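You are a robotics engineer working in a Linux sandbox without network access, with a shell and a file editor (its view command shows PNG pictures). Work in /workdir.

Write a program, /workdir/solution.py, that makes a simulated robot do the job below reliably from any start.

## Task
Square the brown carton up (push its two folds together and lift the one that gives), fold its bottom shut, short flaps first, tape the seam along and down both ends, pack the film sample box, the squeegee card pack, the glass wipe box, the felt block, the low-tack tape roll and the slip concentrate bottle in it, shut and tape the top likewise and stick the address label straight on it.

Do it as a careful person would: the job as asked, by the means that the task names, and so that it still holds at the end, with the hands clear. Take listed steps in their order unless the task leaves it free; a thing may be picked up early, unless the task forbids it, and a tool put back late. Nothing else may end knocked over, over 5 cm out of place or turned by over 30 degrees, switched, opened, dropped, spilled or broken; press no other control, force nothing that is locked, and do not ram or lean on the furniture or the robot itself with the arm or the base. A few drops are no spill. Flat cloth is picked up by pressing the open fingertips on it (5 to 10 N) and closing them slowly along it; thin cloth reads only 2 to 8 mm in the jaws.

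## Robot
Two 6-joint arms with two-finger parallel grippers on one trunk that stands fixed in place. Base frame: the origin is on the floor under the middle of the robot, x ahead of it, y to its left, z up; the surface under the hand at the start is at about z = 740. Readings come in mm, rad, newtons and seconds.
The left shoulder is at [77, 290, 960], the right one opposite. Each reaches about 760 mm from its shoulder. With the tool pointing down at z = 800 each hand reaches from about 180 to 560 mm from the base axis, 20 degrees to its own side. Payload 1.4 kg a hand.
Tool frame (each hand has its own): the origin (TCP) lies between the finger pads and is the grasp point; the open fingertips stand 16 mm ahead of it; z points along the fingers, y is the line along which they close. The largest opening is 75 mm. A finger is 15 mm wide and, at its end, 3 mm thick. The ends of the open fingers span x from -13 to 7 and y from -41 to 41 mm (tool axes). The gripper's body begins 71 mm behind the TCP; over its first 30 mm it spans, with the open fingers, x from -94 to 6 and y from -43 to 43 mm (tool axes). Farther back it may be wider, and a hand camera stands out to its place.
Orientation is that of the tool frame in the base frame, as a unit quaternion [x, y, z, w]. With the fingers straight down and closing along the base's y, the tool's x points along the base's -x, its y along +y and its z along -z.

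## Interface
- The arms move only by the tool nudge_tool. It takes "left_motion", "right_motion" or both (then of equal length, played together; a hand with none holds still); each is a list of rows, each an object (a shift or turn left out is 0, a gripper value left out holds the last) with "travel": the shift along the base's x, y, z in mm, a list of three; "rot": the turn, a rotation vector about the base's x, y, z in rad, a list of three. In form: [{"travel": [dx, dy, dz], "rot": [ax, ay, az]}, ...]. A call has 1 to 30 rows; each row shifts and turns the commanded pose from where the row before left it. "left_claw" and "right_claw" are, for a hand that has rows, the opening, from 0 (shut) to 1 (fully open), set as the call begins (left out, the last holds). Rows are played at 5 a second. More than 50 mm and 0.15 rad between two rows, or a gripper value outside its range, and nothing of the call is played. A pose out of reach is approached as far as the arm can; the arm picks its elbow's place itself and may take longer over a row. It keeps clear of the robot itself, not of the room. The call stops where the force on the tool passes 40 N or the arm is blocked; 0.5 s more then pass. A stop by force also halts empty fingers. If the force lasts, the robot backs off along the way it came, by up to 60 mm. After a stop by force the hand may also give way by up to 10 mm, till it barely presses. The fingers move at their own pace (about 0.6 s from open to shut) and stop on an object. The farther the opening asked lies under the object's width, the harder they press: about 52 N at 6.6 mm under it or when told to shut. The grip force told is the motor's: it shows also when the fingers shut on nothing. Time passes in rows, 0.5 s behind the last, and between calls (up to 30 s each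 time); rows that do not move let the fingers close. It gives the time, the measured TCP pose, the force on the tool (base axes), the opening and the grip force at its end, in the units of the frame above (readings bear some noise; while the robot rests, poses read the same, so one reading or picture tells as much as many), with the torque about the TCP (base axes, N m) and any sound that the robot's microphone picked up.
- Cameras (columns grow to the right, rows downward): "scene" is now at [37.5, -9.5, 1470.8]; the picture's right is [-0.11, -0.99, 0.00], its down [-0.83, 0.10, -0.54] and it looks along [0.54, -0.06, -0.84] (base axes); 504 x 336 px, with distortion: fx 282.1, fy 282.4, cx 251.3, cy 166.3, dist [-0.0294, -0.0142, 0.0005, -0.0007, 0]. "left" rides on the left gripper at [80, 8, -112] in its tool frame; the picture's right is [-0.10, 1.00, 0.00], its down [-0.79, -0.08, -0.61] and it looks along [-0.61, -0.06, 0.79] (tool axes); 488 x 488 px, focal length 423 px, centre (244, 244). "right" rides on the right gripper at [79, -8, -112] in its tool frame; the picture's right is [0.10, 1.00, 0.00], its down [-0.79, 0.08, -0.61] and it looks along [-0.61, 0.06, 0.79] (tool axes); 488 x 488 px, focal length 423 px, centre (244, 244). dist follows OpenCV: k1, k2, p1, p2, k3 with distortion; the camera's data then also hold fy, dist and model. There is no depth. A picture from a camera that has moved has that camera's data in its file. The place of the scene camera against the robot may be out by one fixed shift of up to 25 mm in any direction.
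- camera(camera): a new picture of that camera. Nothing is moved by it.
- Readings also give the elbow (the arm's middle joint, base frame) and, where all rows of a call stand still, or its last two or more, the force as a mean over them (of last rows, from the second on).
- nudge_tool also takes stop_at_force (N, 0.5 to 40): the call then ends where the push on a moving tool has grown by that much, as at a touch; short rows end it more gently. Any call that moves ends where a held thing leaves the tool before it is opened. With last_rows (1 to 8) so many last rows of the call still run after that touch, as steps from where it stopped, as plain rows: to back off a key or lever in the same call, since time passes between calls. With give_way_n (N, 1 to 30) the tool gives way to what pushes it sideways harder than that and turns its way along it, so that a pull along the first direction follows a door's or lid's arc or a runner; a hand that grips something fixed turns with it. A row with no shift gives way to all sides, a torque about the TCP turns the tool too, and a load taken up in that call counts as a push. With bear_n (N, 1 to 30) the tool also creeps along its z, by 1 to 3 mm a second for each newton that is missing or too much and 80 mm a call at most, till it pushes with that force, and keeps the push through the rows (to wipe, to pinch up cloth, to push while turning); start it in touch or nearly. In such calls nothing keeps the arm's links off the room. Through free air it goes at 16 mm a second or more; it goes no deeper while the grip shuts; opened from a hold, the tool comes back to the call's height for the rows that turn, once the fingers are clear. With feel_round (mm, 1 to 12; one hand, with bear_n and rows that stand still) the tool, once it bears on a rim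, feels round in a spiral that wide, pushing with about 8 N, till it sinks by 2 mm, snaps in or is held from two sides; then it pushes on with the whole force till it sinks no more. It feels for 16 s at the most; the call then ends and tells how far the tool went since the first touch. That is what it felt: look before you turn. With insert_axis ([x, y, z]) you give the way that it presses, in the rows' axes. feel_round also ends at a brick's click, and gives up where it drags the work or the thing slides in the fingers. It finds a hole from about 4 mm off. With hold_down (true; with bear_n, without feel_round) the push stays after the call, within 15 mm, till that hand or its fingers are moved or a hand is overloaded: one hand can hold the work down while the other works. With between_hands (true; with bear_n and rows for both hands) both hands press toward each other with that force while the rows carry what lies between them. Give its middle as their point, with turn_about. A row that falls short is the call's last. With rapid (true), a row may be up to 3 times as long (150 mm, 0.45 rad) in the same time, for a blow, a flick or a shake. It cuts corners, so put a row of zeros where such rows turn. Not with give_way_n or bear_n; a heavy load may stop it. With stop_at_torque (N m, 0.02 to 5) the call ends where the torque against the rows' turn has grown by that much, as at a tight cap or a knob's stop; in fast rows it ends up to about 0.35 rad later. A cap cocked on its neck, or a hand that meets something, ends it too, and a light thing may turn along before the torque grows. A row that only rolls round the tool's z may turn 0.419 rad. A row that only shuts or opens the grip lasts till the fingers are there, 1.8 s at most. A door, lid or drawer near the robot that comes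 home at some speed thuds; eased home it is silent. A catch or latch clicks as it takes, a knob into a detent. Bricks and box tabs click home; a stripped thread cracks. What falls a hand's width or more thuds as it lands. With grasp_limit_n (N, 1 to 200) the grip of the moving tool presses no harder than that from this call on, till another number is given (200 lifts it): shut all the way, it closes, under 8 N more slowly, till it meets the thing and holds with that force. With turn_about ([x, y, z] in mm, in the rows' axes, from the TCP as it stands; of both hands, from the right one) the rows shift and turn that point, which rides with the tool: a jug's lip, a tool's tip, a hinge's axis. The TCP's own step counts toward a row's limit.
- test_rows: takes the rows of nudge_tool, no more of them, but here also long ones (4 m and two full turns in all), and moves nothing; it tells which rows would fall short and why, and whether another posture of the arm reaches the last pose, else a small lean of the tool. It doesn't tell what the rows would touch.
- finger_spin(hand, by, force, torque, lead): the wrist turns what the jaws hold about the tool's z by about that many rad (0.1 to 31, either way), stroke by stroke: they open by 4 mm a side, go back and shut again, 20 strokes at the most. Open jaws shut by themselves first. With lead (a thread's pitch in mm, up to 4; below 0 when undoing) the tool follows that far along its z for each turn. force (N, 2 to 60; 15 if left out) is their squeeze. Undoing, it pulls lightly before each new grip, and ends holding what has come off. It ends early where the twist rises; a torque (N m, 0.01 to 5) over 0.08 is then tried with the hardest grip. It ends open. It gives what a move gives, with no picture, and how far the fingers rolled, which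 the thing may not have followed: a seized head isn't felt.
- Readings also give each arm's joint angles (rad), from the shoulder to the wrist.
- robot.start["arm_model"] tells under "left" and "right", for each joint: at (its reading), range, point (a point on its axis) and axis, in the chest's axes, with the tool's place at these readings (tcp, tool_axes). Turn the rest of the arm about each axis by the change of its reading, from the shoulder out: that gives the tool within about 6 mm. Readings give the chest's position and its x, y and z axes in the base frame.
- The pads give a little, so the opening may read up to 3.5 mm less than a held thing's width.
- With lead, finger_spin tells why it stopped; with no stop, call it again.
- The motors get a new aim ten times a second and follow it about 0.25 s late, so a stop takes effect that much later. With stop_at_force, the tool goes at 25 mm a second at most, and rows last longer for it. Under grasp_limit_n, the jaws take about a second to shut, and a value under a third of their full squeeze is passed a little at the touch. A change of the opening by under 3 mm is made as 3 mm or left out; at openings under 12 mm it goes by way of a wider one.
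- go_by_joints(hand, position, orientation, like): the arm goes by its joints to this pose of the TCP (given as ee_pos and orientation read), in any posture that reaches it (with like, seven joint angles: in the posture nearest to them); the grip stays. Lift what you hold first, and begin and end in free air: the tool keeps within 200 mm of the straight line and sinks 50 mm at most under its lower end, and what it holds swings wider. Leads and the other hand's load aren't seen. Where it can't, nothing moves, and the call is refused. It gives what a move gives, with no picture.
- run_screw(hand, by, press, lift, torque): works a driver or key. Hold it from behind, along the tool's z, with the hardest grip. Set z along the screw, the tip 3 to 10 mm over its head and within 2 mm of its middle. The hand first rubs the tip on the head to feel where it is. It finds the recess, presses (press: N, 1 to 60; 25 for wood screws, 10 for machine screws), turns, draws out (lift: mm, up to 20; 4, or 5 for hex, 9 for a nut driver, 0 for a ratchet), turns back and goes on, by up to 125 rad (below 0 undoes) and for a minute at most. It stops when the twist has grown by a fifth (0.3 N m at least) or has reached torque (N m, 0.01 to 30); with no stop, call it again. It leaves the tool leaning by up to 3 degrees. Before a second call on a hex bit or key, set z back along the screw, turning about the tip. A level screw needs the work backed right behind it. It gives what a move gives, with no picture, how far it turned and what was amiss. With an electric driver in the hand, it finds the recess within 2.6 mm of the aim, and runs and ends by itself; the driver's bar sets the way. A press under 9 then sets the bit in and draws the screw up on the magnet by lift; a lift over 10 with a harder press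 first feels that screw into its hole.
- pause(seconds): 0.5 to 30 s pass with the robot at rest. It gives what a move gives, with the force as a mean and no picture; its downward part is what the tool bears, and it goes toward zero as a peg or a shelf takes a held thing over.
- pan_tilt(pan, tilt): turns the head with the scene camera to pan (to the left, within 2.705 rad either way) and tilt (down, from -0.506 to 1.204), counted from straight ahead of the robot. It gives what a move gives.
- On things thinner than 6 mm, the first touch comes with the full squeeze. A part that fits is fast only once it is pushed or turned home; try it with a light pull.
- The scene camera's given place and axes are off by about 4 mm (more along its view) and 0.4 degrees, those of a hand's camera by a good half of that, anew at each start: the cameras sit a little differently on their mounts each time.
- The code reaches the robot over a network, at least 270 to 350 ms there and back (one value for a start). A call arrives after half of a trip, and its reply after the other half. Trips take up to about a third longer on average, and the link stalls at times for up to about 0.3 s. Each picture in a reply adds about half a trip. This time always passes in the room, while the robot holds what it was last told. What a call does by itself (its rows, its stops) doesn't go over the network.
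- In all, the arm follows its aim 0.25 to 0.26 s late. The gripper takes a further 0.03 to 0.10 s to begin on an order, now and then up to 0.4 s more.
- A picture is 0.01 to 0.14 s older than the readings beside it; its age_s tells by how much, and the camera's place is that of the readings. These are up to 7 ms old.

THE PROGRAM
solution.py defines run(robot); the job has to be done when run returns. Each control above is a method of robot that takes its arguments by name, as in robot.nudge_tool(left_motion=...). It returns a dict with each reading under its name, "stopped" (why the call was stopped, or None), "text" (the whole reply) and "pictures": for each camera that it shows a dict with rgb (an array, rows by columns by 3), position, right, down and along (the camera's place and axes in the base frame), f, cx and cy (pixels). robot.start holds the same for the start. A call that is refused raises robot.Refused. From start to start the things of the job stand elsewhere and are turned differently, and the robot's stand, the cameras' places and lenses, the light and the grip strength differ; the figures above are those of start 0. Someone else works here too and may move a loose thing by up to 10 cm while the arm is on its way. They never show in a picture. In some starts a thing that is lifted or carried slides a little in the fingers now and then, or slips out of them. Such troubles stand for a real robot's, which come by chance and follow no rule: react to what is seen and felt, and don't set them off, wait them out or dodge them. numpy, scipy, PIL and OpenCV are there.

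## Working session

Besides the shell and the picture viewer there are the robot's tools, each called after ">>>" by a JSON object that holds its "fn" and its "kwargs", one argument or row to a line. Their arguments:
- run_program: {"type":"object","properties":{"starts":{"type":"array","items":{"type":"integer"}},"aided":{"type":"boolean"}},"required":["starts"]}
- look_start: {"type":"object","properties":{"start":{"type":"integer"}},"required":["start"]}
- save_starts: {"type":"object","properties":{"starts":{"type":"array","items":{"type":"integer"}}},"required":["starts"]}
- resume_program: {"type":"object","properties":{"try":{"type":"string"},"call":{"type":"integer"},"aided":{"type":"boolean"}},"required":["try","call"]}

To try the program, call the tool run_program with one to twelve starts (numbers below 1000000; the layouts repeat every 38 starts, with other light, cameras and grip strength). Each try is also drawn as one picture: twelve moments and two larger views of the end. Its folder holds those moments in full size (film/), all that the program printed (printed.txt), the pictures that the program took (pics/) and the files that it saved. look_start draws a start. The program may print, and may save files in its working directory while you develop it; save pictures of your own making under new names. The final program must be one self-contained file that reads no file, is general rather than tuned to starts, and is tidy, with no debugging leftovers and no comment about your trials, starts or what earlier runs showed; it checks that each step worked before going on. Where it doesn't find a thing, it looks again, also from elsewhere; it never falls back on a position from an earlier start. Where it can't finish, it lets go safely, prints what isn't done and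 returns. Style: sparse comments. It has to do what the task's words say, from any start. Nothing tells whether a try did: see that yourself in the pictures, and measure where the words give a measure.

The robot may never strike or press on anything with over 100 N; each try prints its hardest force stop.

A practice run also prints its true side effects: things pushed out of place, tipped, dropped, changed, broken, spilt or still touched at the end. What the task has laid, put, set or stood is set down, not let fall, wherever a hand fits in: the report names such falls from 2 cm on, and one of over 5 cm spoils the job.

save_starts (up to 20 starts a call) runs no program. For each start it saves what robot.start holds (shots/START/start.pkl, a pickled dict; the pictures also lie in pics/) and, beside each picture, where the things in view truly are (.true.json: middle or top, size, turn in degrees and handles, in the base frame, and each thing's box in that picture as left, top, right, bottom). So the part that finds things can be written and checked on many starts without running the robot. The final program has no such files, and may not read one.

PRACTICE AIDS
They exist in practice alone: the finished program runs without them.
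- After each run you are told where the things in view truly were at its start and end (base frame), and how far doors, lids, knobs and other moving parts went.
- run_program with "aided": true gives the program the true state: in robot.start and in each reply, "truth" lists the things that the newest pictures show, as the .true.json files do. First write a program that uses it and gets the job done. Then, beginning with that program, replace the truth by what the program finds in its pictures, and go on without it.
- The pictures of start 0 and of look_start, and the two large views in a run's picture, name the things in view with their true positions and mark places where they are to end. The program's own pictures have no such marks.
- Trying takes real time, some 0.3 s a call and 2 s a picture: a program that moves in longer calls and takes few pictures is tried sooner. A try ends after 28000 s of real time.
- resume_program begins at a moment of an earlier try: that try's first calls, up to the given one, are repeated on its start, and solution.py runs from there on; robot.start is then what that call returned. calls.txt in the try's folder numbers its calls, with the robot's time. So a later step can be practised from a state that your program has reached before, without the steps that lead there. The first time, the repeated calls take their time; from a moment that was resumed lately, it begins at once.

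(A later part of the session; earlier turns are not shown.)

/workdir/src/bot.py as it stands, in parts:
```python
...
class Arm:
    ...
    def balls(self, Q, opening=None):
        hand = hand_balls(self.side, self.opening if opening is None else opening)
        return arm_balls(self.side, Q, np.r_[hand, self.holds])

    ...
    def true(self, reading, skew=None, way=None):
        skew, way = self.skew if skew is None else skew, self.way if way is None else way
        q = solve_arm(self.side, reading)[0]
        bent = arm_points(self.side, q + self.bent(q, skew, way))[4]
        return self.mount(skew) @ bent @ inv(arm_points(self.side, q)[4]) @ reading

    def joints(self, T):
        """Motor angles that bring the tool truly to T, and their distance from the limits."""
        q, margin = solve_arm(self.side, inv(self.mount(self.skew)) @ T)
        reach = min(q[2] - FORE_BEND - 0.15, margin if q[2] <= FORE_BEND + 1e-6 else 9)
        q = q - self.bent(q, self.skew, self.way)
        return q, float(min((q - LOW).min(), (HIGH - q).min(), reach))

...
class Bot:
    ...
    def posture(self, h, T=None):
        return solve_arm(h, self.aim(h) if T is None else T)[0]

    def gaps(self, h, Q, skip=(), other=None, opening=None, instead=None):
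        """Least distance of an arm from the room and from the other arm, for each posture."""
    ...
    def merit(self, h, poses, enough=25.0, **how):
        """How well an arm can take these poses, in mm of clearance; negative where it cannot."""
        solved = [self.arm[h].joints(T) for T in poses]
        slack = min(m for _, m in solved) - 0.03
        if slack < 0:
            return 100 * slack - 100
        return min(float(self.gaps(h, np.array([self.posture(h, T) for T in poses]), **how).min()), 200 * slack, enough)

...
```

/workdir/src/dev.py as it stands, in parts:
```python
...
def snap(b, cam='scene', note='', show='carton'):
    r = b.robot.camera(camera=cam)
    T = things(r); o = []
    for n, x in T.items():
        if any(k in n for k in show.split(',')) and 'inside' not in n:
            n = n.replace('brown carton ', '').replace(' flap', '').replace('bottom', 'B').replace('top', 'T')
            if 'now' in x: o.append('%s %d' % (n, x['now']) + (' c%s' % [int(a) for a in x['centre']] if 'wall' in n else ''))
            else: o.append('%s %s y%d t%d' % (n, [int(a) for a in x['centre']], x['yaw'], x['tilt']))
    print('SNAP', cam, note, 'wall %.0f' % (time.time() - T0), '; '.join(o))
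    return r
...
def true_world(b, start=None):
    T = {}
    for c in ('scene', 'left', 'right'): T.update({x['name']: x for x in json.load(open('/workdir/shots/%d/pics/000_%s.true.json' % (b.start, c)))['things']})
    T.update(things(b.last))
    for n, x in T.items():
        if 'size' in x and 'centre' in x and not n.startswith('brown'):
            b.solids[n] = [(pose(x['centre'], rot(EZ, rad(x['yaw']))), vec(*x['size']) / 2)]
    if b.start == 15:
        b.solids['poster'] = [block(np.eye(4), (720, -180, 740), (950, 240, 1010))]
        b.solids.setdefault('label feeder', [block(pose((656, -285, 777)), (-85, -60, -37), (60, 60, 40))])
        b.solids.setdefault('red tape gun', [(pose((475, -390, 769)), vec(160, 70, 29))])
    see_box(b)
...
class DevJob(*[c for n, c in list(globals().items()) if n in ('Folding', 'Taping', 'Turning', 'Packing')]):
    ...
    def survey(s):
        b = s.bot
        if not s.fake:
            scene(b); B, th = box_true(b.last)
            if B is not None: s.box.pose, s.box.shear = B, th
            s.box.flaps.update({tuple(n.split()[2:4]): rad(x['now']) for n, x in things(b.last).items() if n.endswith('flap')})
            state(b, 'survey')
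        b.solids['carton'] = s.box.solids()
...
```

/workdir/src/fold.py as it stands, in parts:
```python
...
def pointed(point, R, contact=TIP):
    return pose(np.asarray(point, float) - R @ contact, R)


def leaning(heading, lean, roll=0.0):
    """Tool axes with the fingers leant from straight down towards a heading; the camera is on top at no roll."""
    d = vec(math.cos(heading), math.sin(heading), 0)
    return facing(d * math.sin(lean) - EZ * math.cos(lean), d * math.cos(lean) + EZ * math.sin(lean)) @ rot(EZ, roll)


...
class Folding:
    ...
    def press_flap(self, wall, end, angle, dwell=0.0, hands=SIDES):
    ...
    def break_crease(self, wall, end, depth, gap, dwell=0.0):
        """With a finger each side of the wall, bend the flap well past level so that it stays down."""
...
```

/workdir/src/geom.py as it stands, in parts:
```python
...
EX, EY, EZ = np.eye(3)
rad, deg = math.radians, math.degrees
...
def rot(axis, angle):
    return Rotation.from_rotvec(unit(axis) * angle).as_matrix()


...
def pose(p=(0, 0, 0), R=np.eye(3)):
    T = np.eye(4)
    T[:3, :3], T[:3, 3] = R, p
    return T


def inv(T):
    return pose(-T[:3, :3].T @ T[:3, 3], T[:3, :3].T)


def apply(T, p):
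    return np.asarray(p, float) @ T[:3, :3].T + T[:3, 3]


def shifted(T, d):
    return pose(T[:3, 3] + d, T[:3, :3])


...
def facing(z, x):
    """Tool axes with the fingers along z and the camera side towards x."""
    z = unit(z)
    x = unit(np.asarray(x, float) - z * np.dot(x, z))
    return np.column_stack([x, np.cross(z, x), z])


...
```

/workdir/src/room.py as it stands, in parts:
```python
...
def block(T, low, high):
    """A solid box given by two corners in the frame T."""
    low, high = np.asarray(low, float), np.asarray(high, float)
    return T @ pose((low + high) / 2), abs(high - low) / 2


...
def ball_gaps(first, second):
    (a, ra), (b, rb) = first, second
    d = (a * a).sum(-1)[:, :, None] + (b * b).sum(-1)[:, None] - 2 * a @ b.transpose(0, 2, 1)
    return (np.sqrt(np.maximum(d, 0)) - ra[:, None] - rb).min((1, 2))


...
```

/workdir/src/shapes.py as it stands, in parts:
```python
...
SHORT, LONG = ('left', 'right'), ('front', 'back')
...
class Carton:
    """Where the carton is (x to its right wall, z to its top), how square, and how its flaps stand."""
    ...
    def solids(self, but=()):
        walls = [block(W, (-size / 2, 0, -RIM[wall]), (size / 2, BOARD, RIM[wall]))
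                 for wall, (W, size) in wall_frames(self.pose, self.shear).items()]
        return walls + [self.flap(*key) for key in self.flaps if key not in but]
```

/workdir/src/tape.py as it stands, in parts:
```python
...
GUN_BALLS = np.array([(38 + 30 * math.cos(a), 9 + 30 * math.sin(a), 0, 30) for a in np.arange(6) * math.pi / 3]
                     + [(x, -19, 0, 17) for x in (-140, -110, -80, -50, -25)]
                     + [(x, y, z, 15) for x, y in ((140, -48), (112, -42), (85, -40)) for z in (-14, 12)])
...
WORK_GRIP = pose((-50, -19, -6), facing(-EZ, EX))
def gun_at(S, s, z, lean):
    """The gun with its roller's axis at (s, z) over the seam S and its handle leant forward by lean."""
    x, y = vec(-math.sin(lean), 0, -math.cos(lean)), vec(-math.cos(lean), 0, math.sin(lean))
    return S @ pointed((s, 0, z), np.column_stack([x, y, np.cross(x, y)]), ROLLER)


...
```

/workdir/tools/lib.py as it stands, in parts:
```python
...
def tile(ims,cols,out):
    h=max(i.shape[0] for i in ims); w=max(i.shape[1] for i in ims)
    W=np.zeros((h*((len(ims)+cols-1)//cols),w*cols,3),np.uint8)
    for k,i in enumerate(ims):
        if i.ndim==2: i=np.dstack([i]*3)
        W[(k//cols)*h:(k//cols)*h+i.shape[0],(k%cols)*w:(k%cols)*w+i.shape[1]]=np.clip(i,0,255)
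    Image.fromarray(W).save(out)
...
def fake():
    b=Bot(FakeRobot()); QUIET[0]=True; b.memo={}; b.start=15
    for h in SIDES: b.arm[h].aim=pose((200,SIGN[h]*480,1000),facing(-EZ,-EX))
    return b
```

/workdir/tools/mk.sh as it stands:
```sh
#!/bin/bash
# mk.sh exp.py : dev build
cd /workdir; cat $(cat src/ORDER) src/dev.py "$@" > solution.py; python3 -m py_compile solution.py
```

View /workdir/v/a.png

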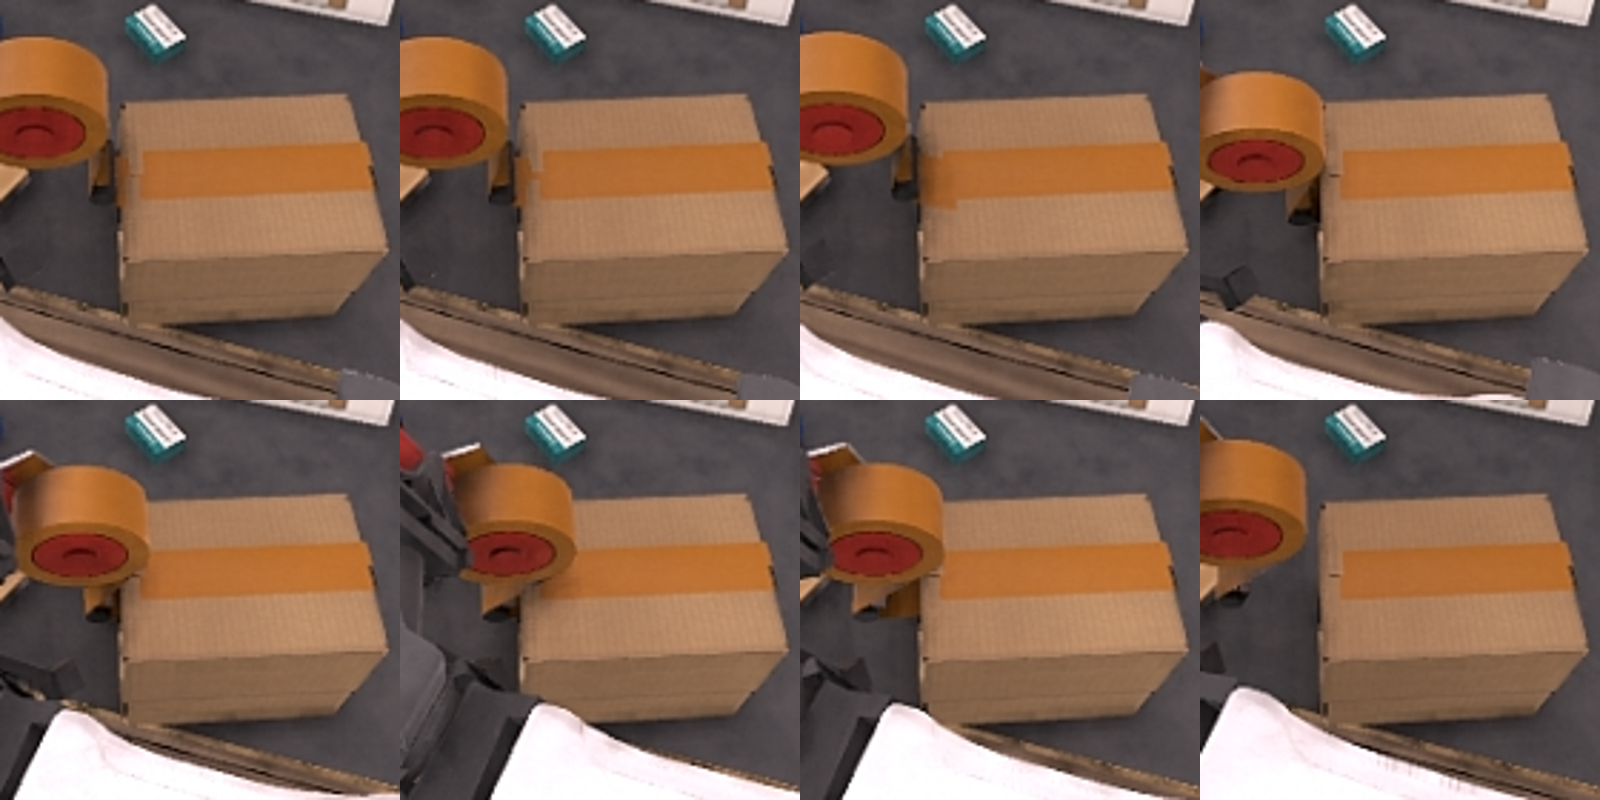

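View /workdir/runs/035_start15/film.png

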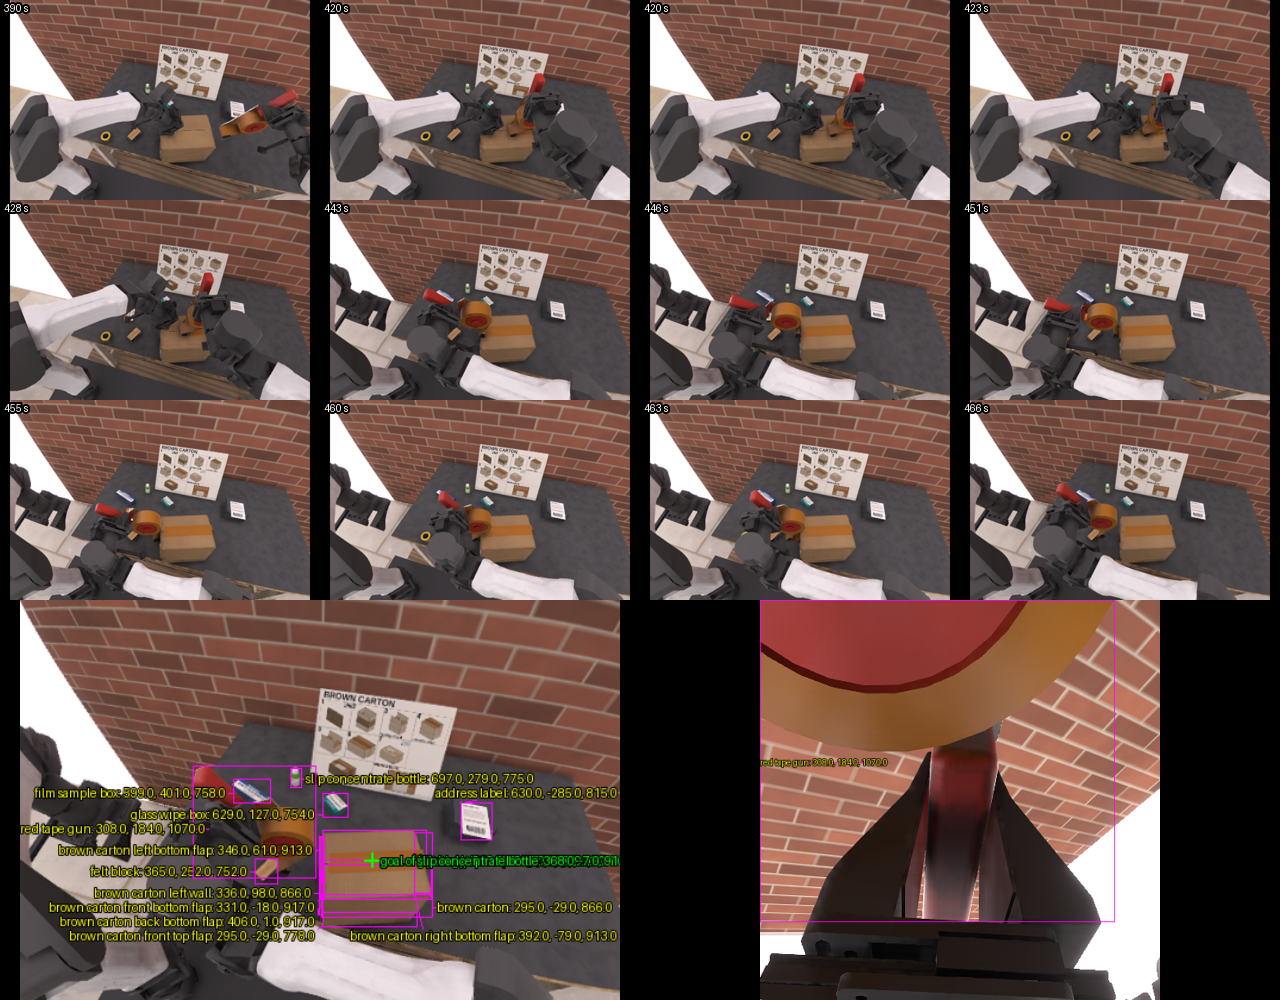

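```bash
cd /workdir
cat > /tmp/s1.py <<'E'
exec(open('/workdir/tools/lib.py').read())
b=fake(); A=b.arm['right']
A.holds=np.c_[apply(inv(WORK_GRIP),GUN_BALLS[:,:3]),GUN_BALLS[:,3]]; A.opening=22
b.arm['left'].opening=26
def test(x,y,psi,H,l1=-18,l2=42):
    S=pose((x,y,H),rot(EZ,rad(psi)))
    P=lambda s,z,l: gun_at(S,s,z,rad(l))@WORK_GRIP
    path=[P(-150,-55,l1),P(-125,0,l1),P(-10,12,-5),P(113,12,l2-10),P(125,-55,l2),P(150,-55,l2-10)]
    m=b.merit('right',path,skip=['arm','table'],enough=60)
    if m<0: return m,0,0,None
    Q=np.array([b.posture('right',T) for T in path])
    def gap(T,Qs):
        m=b.merit('left',[T,shifted(T,50*EZ)],skip=['arm'],enough=60)
        if m<0: return m
        return min(m,float(ball_gaps(A.balls(Qs),b.arm['left'].balls(b.posture('left',T))).min()))
    h1=max(gap(S@pointed((55,0,0),facing((-math.sin(rad(l)),0,-math.cos(rad(l))),EX)),Q[:3]) for l in (30,40,50))
    h2=max((gap(S@pointed((s,-50,0),leaning(rad(a),rad(l),math.pi)),Q[2:]),s,a,l) for s in (-60,0,60) for a in (90,120,150) for l in (25,45,60))
    return m,h1,h2[0],h2[1:]
for H in (920,848):
  for psi in (120,135,150,165):
    for x in (400,450,500):
        print(H,psi,x,' | '.join('%4d: %4d %4d %4d %s'%(y,*r[:3],r[3] or '') for y in (-150,-75,0,75) for r in [test(x,y,psi,H)]))
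E
python3 /tmp/s1.py
```

```text
920 120 400 -150:   37   51   15 (0, 150, 60) |  -75:   24   51   -4 (60, 150, 60) |    0:   18   51   -4 (60, 150, 60) |   75:    2   51  -15 (60, 150, 45)
920 120 450 -150:   60   51    0 (0, 150, 60) |  -75:   56   51   -4 (60, 150, 60) |    0:   42   51   -5 (60, 150, 60) |   75:   24   51  -22 (60, 150, 45)
920 120 500 -150:   60   51   -4 (60, 150, 60) |  -75:   60   51   -4 (60, 150, 60) |    0:   59   51   -4 (60, 150, 60) |   75:   41   51  -28 (60, 150, 45)
920 135 400 -150:   27   51   23 (0, 120, 60) |  -75:   13   51   23 (0, 120, 60) |    0:    7   51   12 (0, 150, 60) |   75:    2   51   -4 (60, 150, 60)
920 135 450 -150:   60   51   15 (0, 150, 45) |  -75:   52   51   16 (0, 120, 60) |    0:   38   51   12 (60, 120, 60) |   75:   29   51   -4 (60, 150, 60)
920 135 500 -150:   60   51   15 (0, 150, 60) |  -75:   60   51   15 (0, 150, 60) |    0:   60   51    2 (0, 150, 60) |   75:   49   51   -4 (60, 150, 60)
920 150 400 -150:   17   51   29 (60, 90, 60) |  -75:   23   51   23 (0, 120, 60) |    0:    6   51   23 (0, 120, 60) |   75:    1   51   17 (0, 120, 60)
920 150 450 -150:   25   51   23 (0, 120, 60) |  -75:   60   51   23 (0, 120, 60) |    0:   48   51   23 (0, 120, 60) |   75:   34   51   16 (0, 120, 60)
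920 150 500 -150:   27   51   23 (0, 120, 60) |  -75:   60   51   23 (0, 120, 60) |    0:   60   51   23 (0, 120, 60) |   75:   33   51   15 (0, 150, 60)
920 165 400 -150:    9   51   29 (60, 90, 60) |  -75:   17   51   29 (60, 90, 60) |    0:   21   51   29 (60, 90, 60) |   75:   18   51   23 (0, 120, 60)
920 165 450 -150: -118    0    0  |  -75:   12   51   29 (60, 90, 60) |    0: -118    0    0  |   75: -130    0    0 
920 165 500 -150: -157    0    0  |  -75: -154    0    0  |    0: -158    0    0  |   75: -169    0    0 
848 120 400 -150:   32   51   14 (0, 150, 60) |  -75:   24   51   12 (60, 120, 60) |    0:    8   51   14 (0, 150, 45) |   75:    0    0    0 
848 120 450 -150:   43   51    6 (0, 150, 60) |  -75:   49   51   -4 (60, 150, 60) |    0:   34   51    0 (0, 150, 45) |   75:   19   51   -8 (0, 150, 60)
848 120 500 -150:   51   51   -4 (0, 150, 60) |  -75:   60   51   -4 (60, 150, 60) |    0:   55   51   -8 (60, 150, 60) |   75:   40   51  -13 (60, 150, 45)
848 135 400 -150:   15   51   23 (0, 120, 60) |  -75:   13   51   23 (0, 120, 60) |    0:    6   51   18 (0, 120, 60) |   75:   -6    0    0 
848 135 450 -150:   18   51   23 (0, 120, 60) |  -75:   40   51   23 (0, 120, 60) |    0:   37   51   14 (0, 150, 45) |   75:   19   51   15 (0, 150, 45)
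848 135 500 -150:   24   51   15 (0, 150, 45) |  -75:   46   51   15 (0, 150, 60) |    0:   59   51   12 (60, 120, 60) |   75:   45   51    0 (0, 150, 45)
848 150 400 -150: -113    0    0  |  -75:   14   36   29 (60, 90, 60) |    0:    6   36   23 (0, 120, 60) |   75:    0   36   23 (0, 120, 60)
848 150 450 -150: -106    0    0  |  -75:   17   51   23 (0, 120, 60) |    0:   37   51   23 (0, 120, 60) |   75:   33   51   23 (0, 120, 60)
848 150 500 -150:    9   51   23 (0, 120, 60) |  -75:   22   51   23 (0, 120, 60) |    0:   44   51   23 (0, 120, 60) |   75:   57   51   23 (0, 120, 60)
848 165 400 -150: -122    0    0  |  -75: -113    0    0  |    0:   14   27   29 (60, 90, 60) |   75:   18   27   24 (60, 90, 60)
848 165 450 -150: -122    0    0  |  -75: -105    0    0  |    0:   17   51   29 (60, 90, 60) |   75: -120    0    0 
848 165 500 -150: -148    0    0  |  -75: -145    0    0  |    0: -149    0    0  |   75: -160    0    0 
```

```bash
cd /workdir; cat > /tmp/s1.py <<'E'
exec(open('/workdir/tools/lib.py').read())
b=fake(); A=b.arm['right']
A.holds=np.c_[apply(inv(WORK_GRIP),GUN_BALLS[:,:3]),GUN_BALLS[:,3]]; A.opening=22
b.arm['left'].opening=0
def test(x,y,psi,H,l1=-18,l2=42):
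    S=pose((x,y,H),rot(EZ,rad(psi)))
    b.solids={'box':[block(S,(-113,-78,-180),(113,78,-9))]}
    P=lambda s,z,l: gun_at(S,s,z,rad(l))@WORK_GRIP
    path=[P(-150,-55,l1),P(-125,0,l1),P(-10,12,-5),P(105,12,l2-12),P(125,-55,l2),P(150,-55,l2-10)]
    m=b.merit('right',path,skip=['arm','table','box'],enough=60)
    if m<0: return m,0,None
    Q=np.array([b.posture('right',T) for T in path]); RB=A.balls(Q[3:])
    def gap(T):
        if b.arm['left'].joints(T)[1]<0.1: return -99
        q=b.posture('left',T)
        if b.gaps('left',q,skip=['arm'])[0]<0: return -98
        return float(ball_gaps(RB,b.arm['left'].balls(q)).min())
    h2=max((gap(S@pointed((s,-55,0),leaning(rad(a),rad(l),rad(r)))),s,a,l,r) for s in (-70,0,70) for a in (60,90,120,150) for l in (20,40,60) for r in (90,180,-90))
    return m,h2[0],h2[1:]
for H in (920,848):
  for psi in (110,125,140):
    for x in (400,450,500):
        print(H,psi,x,' | '.join('%4d: %3d %3d %s'%(y,*r[:2],r[2] or '') for y in (-150,-75,0) for r in [test(x,y,psi,H)]))
E
python3 /tmp/s1.py
```

```text
920 110 400 -150:  48   3 (70, 150, 60, 90) |  -75:  36   3 (70, 150, 60, 90) |    0:  20  -9 (70, 150, 60, 180)
920 110 450 -150:  60   3 (70, 150, 60, 90) |  -75:  60   0 (70, 150, 60, 180) |    0:  41  -8 (70, 150, 60, 180)
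920 110 500 -150:  60 -99 (70, 150, 60, 180) |  -75:  60 -26 (70, 150, 60, 180) |    0:  58 -99 (70, 150, 60, 180)
920 125 400 -150:  31  36 (70, 120, 60, 90) |  -75:  19  23 (70, 120, 60, 180) |    0:  12   3 (70, 150, 60, 90)
920 125 450 -150:  60  12 (0, 150, 60, 180) |  -75:  53  12 (0, 150, 60, 180) |    0:  41   3 (70, 150, 60, 90)
920 125 500 -150:  60   3 (70, 150, 60, 90) |  -75:  60   3 (70, 150, 60, 90) |    0:  60   3 (70, 150, 60, 90)
920 140 400 -150:  40  78 (-70, 120, 60, 180) |  -75:  12  68 (0, 120, 60, 90) |    0:   5  36 (70, 120, 60, 90)
920 140 450 -150:  51  59 (-70, 150, 60, 180) |  -75:  55  59 (0, 120, 60, 90) |    0:  39  32 (70, 120, 60, 90)
920 140 500 -150:  60  36 (70, 120, 60, 90) |  -75:  60  36 (70, 120, 60, 90) |    0:  60  23 (70, 120, 60, 180)
848 110 400 -150:  48   3 (70, 150, 60, 90) |  -75:  28   3 (70, 150, 60, 90) |    0:  18   3 (70, 150, 60, 90)
848 110 450 -150:  60   3 (70, 150, 60, 90) |  -75:  53   3 (70, 150, 60, 90) |    0:  36 -11 (70, 150, 60, 180)
848 110 500 -150:  60  -3 (70, 150, 60, 180) |  -75:  60   0 (70, 150, 60, 180) |    0:  57 -12 (70, 150, 60, 180)
848 125 400 -150:  26  36 (70, 120, 60, 90) |  -75:  19  25 (70, 120, 40, 90) |    0:   7  12 (0, 150, 40, 180)
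848 125 450 -150:  34  23 (70, 120, 60, 180) |  -75:  52  20 (70, 120, 60, 180) |    0:  31   3 (70, 150, 60, 90)
848 125 500 -150:  41  12 (0, 150, 60, 180) |  -75:  60   6 (0, 150, 60, 180) |    0:  57   3 (70, 150, 60, 90)
848 140 400 -150:  11  78 (-70, 120, 60, 180) |  -75:  12  68 (0, 120, 60, 90) |    0:   4  36 (70, 120, 60, 90)
848 140 450 -150:  13  68 (0, 120, 60, 90) |  -75:  31  62 (0, 120, 60, 90) |    0:  39  36 (70, 120, 60, 90)
848 140 500 -150:  18  49 (-70, 150, 60, 180) |  -75:  37  36 (-70, 150, 60, 180) |    0:  60  33 (70, 120, 60, 90)
```

```bash
cd /workdir; cut -c1-130 runs/030_start15/printed.txt | tail -32; echo; cut -c1-130 runs/031_start15/printed.txt; cat exp/f2.py
```

```text
press 102s box 410,-45,866 yaw-69 sh88 Lb113 | l e0,1,1 F0,0,-1 r e0,1,0 F-1,1,5 
survey 105s box 407,-39,866 yaw-70 sh87 Lb59 | l e0,1,1 F0,0,-1 r e7,-1,-1 F1,1,-1 
   choose fold the right bottom flap [9.72, 'right', 200, 30]
press 117s box 403,-29,866 yaw-70 sh86 Lb59 Rb15 | l e0,1,0 F0,0,-1 r e0,-9,9 F2,-2,5 
press 120s box 404,-29,866 yaw-70 sh86 Lb57 Rb59 | l e0,1,0 F0,0,-1 r e0,-1,12 F-1,0,9 
press 123s box 395,-15,866 yaw-73 sh88 Bb-4 Lb65 Rb129 | l e0,1,0 F0,0,-1 r e-4,-4,-5 F0,-1,8 
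survey 126s box 393,-9,866 yaw-74 sh87 Bb-4 Lb59 Rb68 | l e0,1,0 F0,0,-1 r e-3,1,-5 F-1,0,0 
CK half 125.7 call +39
   choose set the left bottom flap [6.07, 'left', 20]
level 136s box 392,-9,866 yaw-74 sh87 Bb-4 Lb108 Rb68 | l e-6,4,-8 F0,0,4 r e1,4,1 F0,0,-1 
deep 138s box 392,-7,866 yaw-74 sh87 Bb-4 Lb134 | l e-5,2,-6 F0,0,4 r e1,5,1 F0,0,-1 
   >> [140.4] stopped in row 3 (left hand): the held thing left the tool; the commanded pose is now the measured one
squeezed 140s box 391,-6,866 yaw-74 sh88 Bb-4 Lb140 | l e0,0,0 F0,0,0 r e1,5,1 F0,0,-1 stopped in row 3 (left hand): the held thin
survey 145s box 394,1,866 yaw-75 sh87 Bb-4 Lb79 Rb68 | l e0,1,-1 F0,0,0 r e1,5,1 F0,0,-1 
   choose set the right bottom flap [3.82, 'right', -20]
level 155s box 393,1,866 yaw-76 sh88 Bb-4 Lb79 Rb111 | l e-1,0,-1 F0,1,-2 r e-12,-5,-11 F0,0,3 
deep 157s box 393,1,866 yaw-75 sh87 Bb-4 Rb134 | l e-1,0,-2 F0,1,-2 r e-13,-6,-4 F-2,0,5 
squeezed 159s box 390,5,866 yaw-74 sh90 Bb-4 Rb148 | l e-1,0,-2 F0,1,-2 r e-14,-5,-5 F-2,0,3 
survey 164s box 394,-7,866 yaw-73 sh87 Bb-4 Lb78 Rb97 | l e-1,0,-2 F0,1,-2 r e-4,0,-2 F0,0,-1 
CK short 163.5 call +65
   choose fold the front bottom flap [21.65, 'left', 0, -30]
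press 174s box 414,-3,866 yaw-74 sh89 Bb-4 Fb11 Lb79 Rb83 Bt5 Ft-2 | l e-3,-4,8 F-2,-1,9 r e-4,5,-2 F0,0,1 
press 176s box 432,0,863 yaw-74 sh91 Bb-4 Fb21 Lb80 Rb83 Bt18 Ft-12 | l e1,-6,31 F-4,0,17 r e-4,5,-2 F0,0,1 
press 179s box 422,-1,865 yaw-74 sh91 Bb-4 Fb25 Lb81 Bt10 Ft-5 | l e26,6,57 F-1,2,24 r e-4,5,-2 F0,0,1 
survey 183s box 393,-3,866 yaw-74 sh90 Bb-4 Fb35 Lb84 Bt4 | l e-1,2,-3 F1,0,0 r e-4,5,-2 F0,0,1 
   choose fold the back bottom flap [14.32, 'right', 180, 60]
press 195s box 384,-8,866 yaw-74 sh90 Bb12 Fb34 Lb84 Bt2 | l e1,-1,-1 F0,0,-1 r e4,2,8 F0,0,10 
press 197s box 364,-14,864 yaw-74 sh90 Bb9 Fb42 Lb86 Rb85 | l e1,-1,-1 F1,0,-1 r e12,4,34 F2,0,16 
   >> [200.6] stopped in row 7 (right hand): the arm was blocked (hand on something outside); the commanded pose is now the measur
press 201s box 362,-16,866 yaw-74 sh90 Bb9 Fb25 Lb83 Bt5 | l e1,-1,-1 F1,0,-1 r e0,0,0 F0,0,0 stopped in row 7 (right hand): the a
survey 215s box 359,-10,866 yaw-73 sh90 Bb9 Fb25 Lb83 Bt5 | l e1,-1,-1 F1,0,-1 r e-9,2,-23 F-3,0,-2 
CK long 215.1 call +88

survey 126s box 393,-9,866 yaw-74 sh87 Bb-4 Lb59 Rb68 | l e0,1,0 F0,0,-1 r e-3,1,-5 F-1,0,0 
   choose set the left bottom flap [20.64, 'left', 20]
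squeezed 136s box 393,-9,866 yaw-74 sh88 Bb-4 Lb114 Rb68 | l e-2,2,-7 F0,0,1 r e0,5,1 F0,0,-1 
survey 156s box 393,-8,866 yaw-74 sh87 Bb-4 Lb68 Rb68 | l e3,-2,-3 F1,0,-2 r e0,5,0 F0,0,-1 
   choose set the left bottom flap [20.63, 'left', 20]
squeezed 164s box 393,-9,866 yaw-74 sh87 Bb-4 Lb114 Rb68 | l e-6,4,-5 F0,0,0 r e0,5,0 F0,0,-1 
survey 199s box 394,-8,866 yaw-74 sh87 Bb-4 Lb68 Rb68 | l e0,0,2 F0,0,-1 r e0,5,0 F0,0,-2 
   choose set the left bottom flap [20.71, 'left', 20]
squeezed 208s box 393,-8,866 yaw-75 sh87 Bb-4 Lb118 Rb68 | l e-7,3,-8 F0,0,1 r e0,5,0 F0,0,-2 
survey 243s box 394,-7,866 yaw-75 sh88 Bb-4 Lb70 Rb68 | l e0,0,-2 F0,0,-1 r e0,5,0 F0,0,-2 
   choose set the left bottom flap [3.58, 'left', 20]
squeezed 250s box 389,-13,866 yaw-77 sh86 Bb-4 Lb155 Rb68 | l e-9,0,-3 F-1,-1,3 r e0,5,0 F0,0,-2 
survey 254s box 387,0,866 yaw-78 sh87 Bb-4 Lb100 Rb68 | l e-2,0,-4 F0,0,-2 r e-1,5,0 F0,0,-2 
   choose set the right bottom flap [3.28, 'right', -20]
squeezed 267s box 382,7,866 yaw-77 sh92 Bb-4 Rb157 | l e0,-3,-1 F0,0,0 r e-14,-6,-5 F-2,0,5 
survey 272s box 387,-9,866 yaw-75 sh87 Bb-4 Lb85 Rb97 | l e0,-3,-1 F0,0,0 r e-3,-2,-8 F0,0,-1 
CK short 271.8 call +53
Traceback (most recent call last):
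  File "solution.py", line 949, in run
    for w in LONG[::-1]: j.press_flap(w,'bottom',92,dwell=15*(w=='front'))
                         ~~~~~~~~~~~~^^^^^^^^^^^^^^^^^^^^^^^^^^^^^^^^^^^^^
  File "solution.py", line 733, in press_flap
    h, _, _, steps, above = self.choose(options(), 'fold the %s %s flap' % (wall, end), -8)
                            ~~~~~~~~~~~^^^^^^^^^^^^^^^^^^^^^^^^^^^^^^^^^^^^^^^^^^^^^^^^^^^^
  File "solution.py", line 672, in choose
    raise Trouble('found no way to ' + what + ('' if best is None else ' (%.0f)' % best[0]))
<run_path>.Trouble: found no way to fold the back bottom flap (-14)
def run(robot):
    j=DevJob(robot,15); b=j.bot
    note=j.note; j.note=lambda t: note(t) if t in ('squeezed','press') else None
    j.break_crease('left','bottom',8,60,15); j.break_crease('left','bottom',8,60,30); j.break_crease('left','bottom',8,60,30)
    j.break_crease('left','bottom',36,22)
    j.break_crease('right','bottom',36,22); j.ck('short')
    for w in LONG[::-1]: j.press_flap(w,'bottom',92,dwell=15*(w=='front'))
    j.ck('long')
```

```bash
cd /workdir
cat > exp/s2.py <<'E'
def run(robot):
    j=DevJob(robot,15); b=j.bot
    def ch(options,what,least=0):
        best=max(options,key=lambda o:o[0]); out.append('%3d%s'%(best[0],best[1][0])); return best[1:]
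    j.choose=ch; j.alone=lambda *a,**k:None; b.move=lambda **k:None; b.settle=lambda *a,**k:None; b.pause=lambda s:None
    for n in list(b.solids):
        if n not in ('poster',): del b.solids[n]
    for end,z,R in (('bottom',866,np.column_stack([-EX,EY,-EZ])),('top',794,np.eye(3))):
      for psi in (125,140):
        for x,y in ((400,-50),(430,-75),(460,-75),(440,-20),(440,-130)):
            out=[]; j.box=Carton(pose((x,y,z),rot(EZ,rad(psi))@R),rad(89)); j.survey()
            for w in SHORT: j.press_flap(w,end,105)
            for w in SHORT: j.break_crease(w,end,36,22)
            for order in (LONG,LONG[::-1]):
                for w in LONG: j.box.flaps[w,end]=0
                for w in order: j.press_flap(w,end,92)
            print(end,psi,x,y,' '.join(out))
E
tools/mk.sh exp/s2.py; python3 tools/dry.py ck/15_327.1_416.1.pkl
```

```text
bottom 125 400 -50  15r   5r   2l   2r  17l  13l -14r  17l
bottom 125 430 -75   6r   5r   1r   2r  15r  13l -14r  15r
bottom 125 460 -75   4r   5r   1r   2r  17l  12r -14r  17l
bottom 125 440 -20   4r   5r   2l   2r  18l  13l -14r  18l
bottom 125 440 -130   4r  15r   1r   2r  16r  14r -14r  16r
bottom 140 400 -50   4r  15r   2l   2r  16r  14r -14r  16r
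bottom 140 430 -75   4r  15r   1r   2r  16r  14r -14r  16r
bottom 140 460 -75   3r  12r   1r  -1r  16r  14r -14r  16r
bottom 140 440 -20   4r   5r   1r  -1r  16r  14r -14r  16r
bottom 140 440 -130   3r   5r   1r   2r  16r  14r -14r  16r
top 125 400 -50  15r  16r   2r   2r  18l  14l -14r  18l
top 125 430 -75  19r  12r   2r   2r  18l  13l -14r  18l
top 125 460 -75  19r  11r   2r   2r  18l  13l -14r  18l
top 125 440 -20  16r  17r   2r   2r  18l  14l -14r  18l
top 125 440 -130  19r   7r   2r   2r  16r  14r -14r  16r
top 140 400 -50  19r   6r   2r   2r  16r  18l  18l  16r
top 140 430 -75  12r   5r   2r   2r  16r  17l  17l  16r
top 140 460 -75   4r   5r   2r   2r  16r  14r -14r  16r
top 140 440 -20  19r   5r   2r   2r  16r  14r -14r  16r
top 140 440 -130   4r  17r   2r   2r  16r  14r -14r  16r
dry: 1 calls, 0 s sim, 25.8 s cpu
```

```bash
cd /workdir; cat > tools/layouts.py <<'E'
exec(open('/workdir/tools/lib.py').read())
def layout(s):
    T={}
    for c in ('left','right','scene'): T.update({x['name']:x for x in json.load(open('/workdir/shots/%d/pics/000_%s.true.json'%(s,c)))['things']})
    return T
if __name__=='__main__':
    ims=[]; k=0.2
    COL={'film':(0,0,255),'sque':(255,120,0),'glas':(0,150,150),'felt':(120,70,20),'low-':(200,200,0),'slip':(0,160,0),'red ':(255,0,0),'addr':(90,90,90)}
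    for s in range(38):
        T=layout(s); im=np.full((140,250,3),255,np.uint8)
        px=lambda P: np.round(np.c_[(600-P[:,1])*k,(850-P[:,0])*k]*16).astype(np.int32)
        def poly(F,a,b,c,d,col,fill=True):
            p=px(apply(F,[(a,c,0),(b,c,0),(b,d,0),(a,d,0)]))
            cv2.fillPoly(im,[p],col,cv2.LINE_AA,4) if fill else cv2.polylines(im,[p],True,col,1,cv2.LINE_AA,4)
        for n,x in T.items():
            if 'yaw' not in x or 'centre' not in x: continue
            F=pose(x['centre'],rot(EZ,rad(x['yaw'])))
            if n=='brown carton': poly(F,-110,260,-126,126,(225,200,160))
            else: a,b=x['size'][0]/2,x['size'][1]/2; poly(F,-a,a,-b,b,COL[n[:4]])
        poly(pose((440,-70,0),rot(EZ,rad(138))),-113,113,-78,78,(0,0,0),False)
        for y in (300,-300): cv2.circle(im,(int((600-y)*k),int(790*k)),int(470*k),(190,190,190),1)
        cv2.putText(im,str(s),(2,12),0,0.45,(0,0,0)); im[-1]=0; im[:,-1]=0; ims.append(im)
    tile(ims,6,'/workdir/v/a.png')
E
rm -f v/a.png; python3 tools/layouts.py
```

```text
(no output)
```

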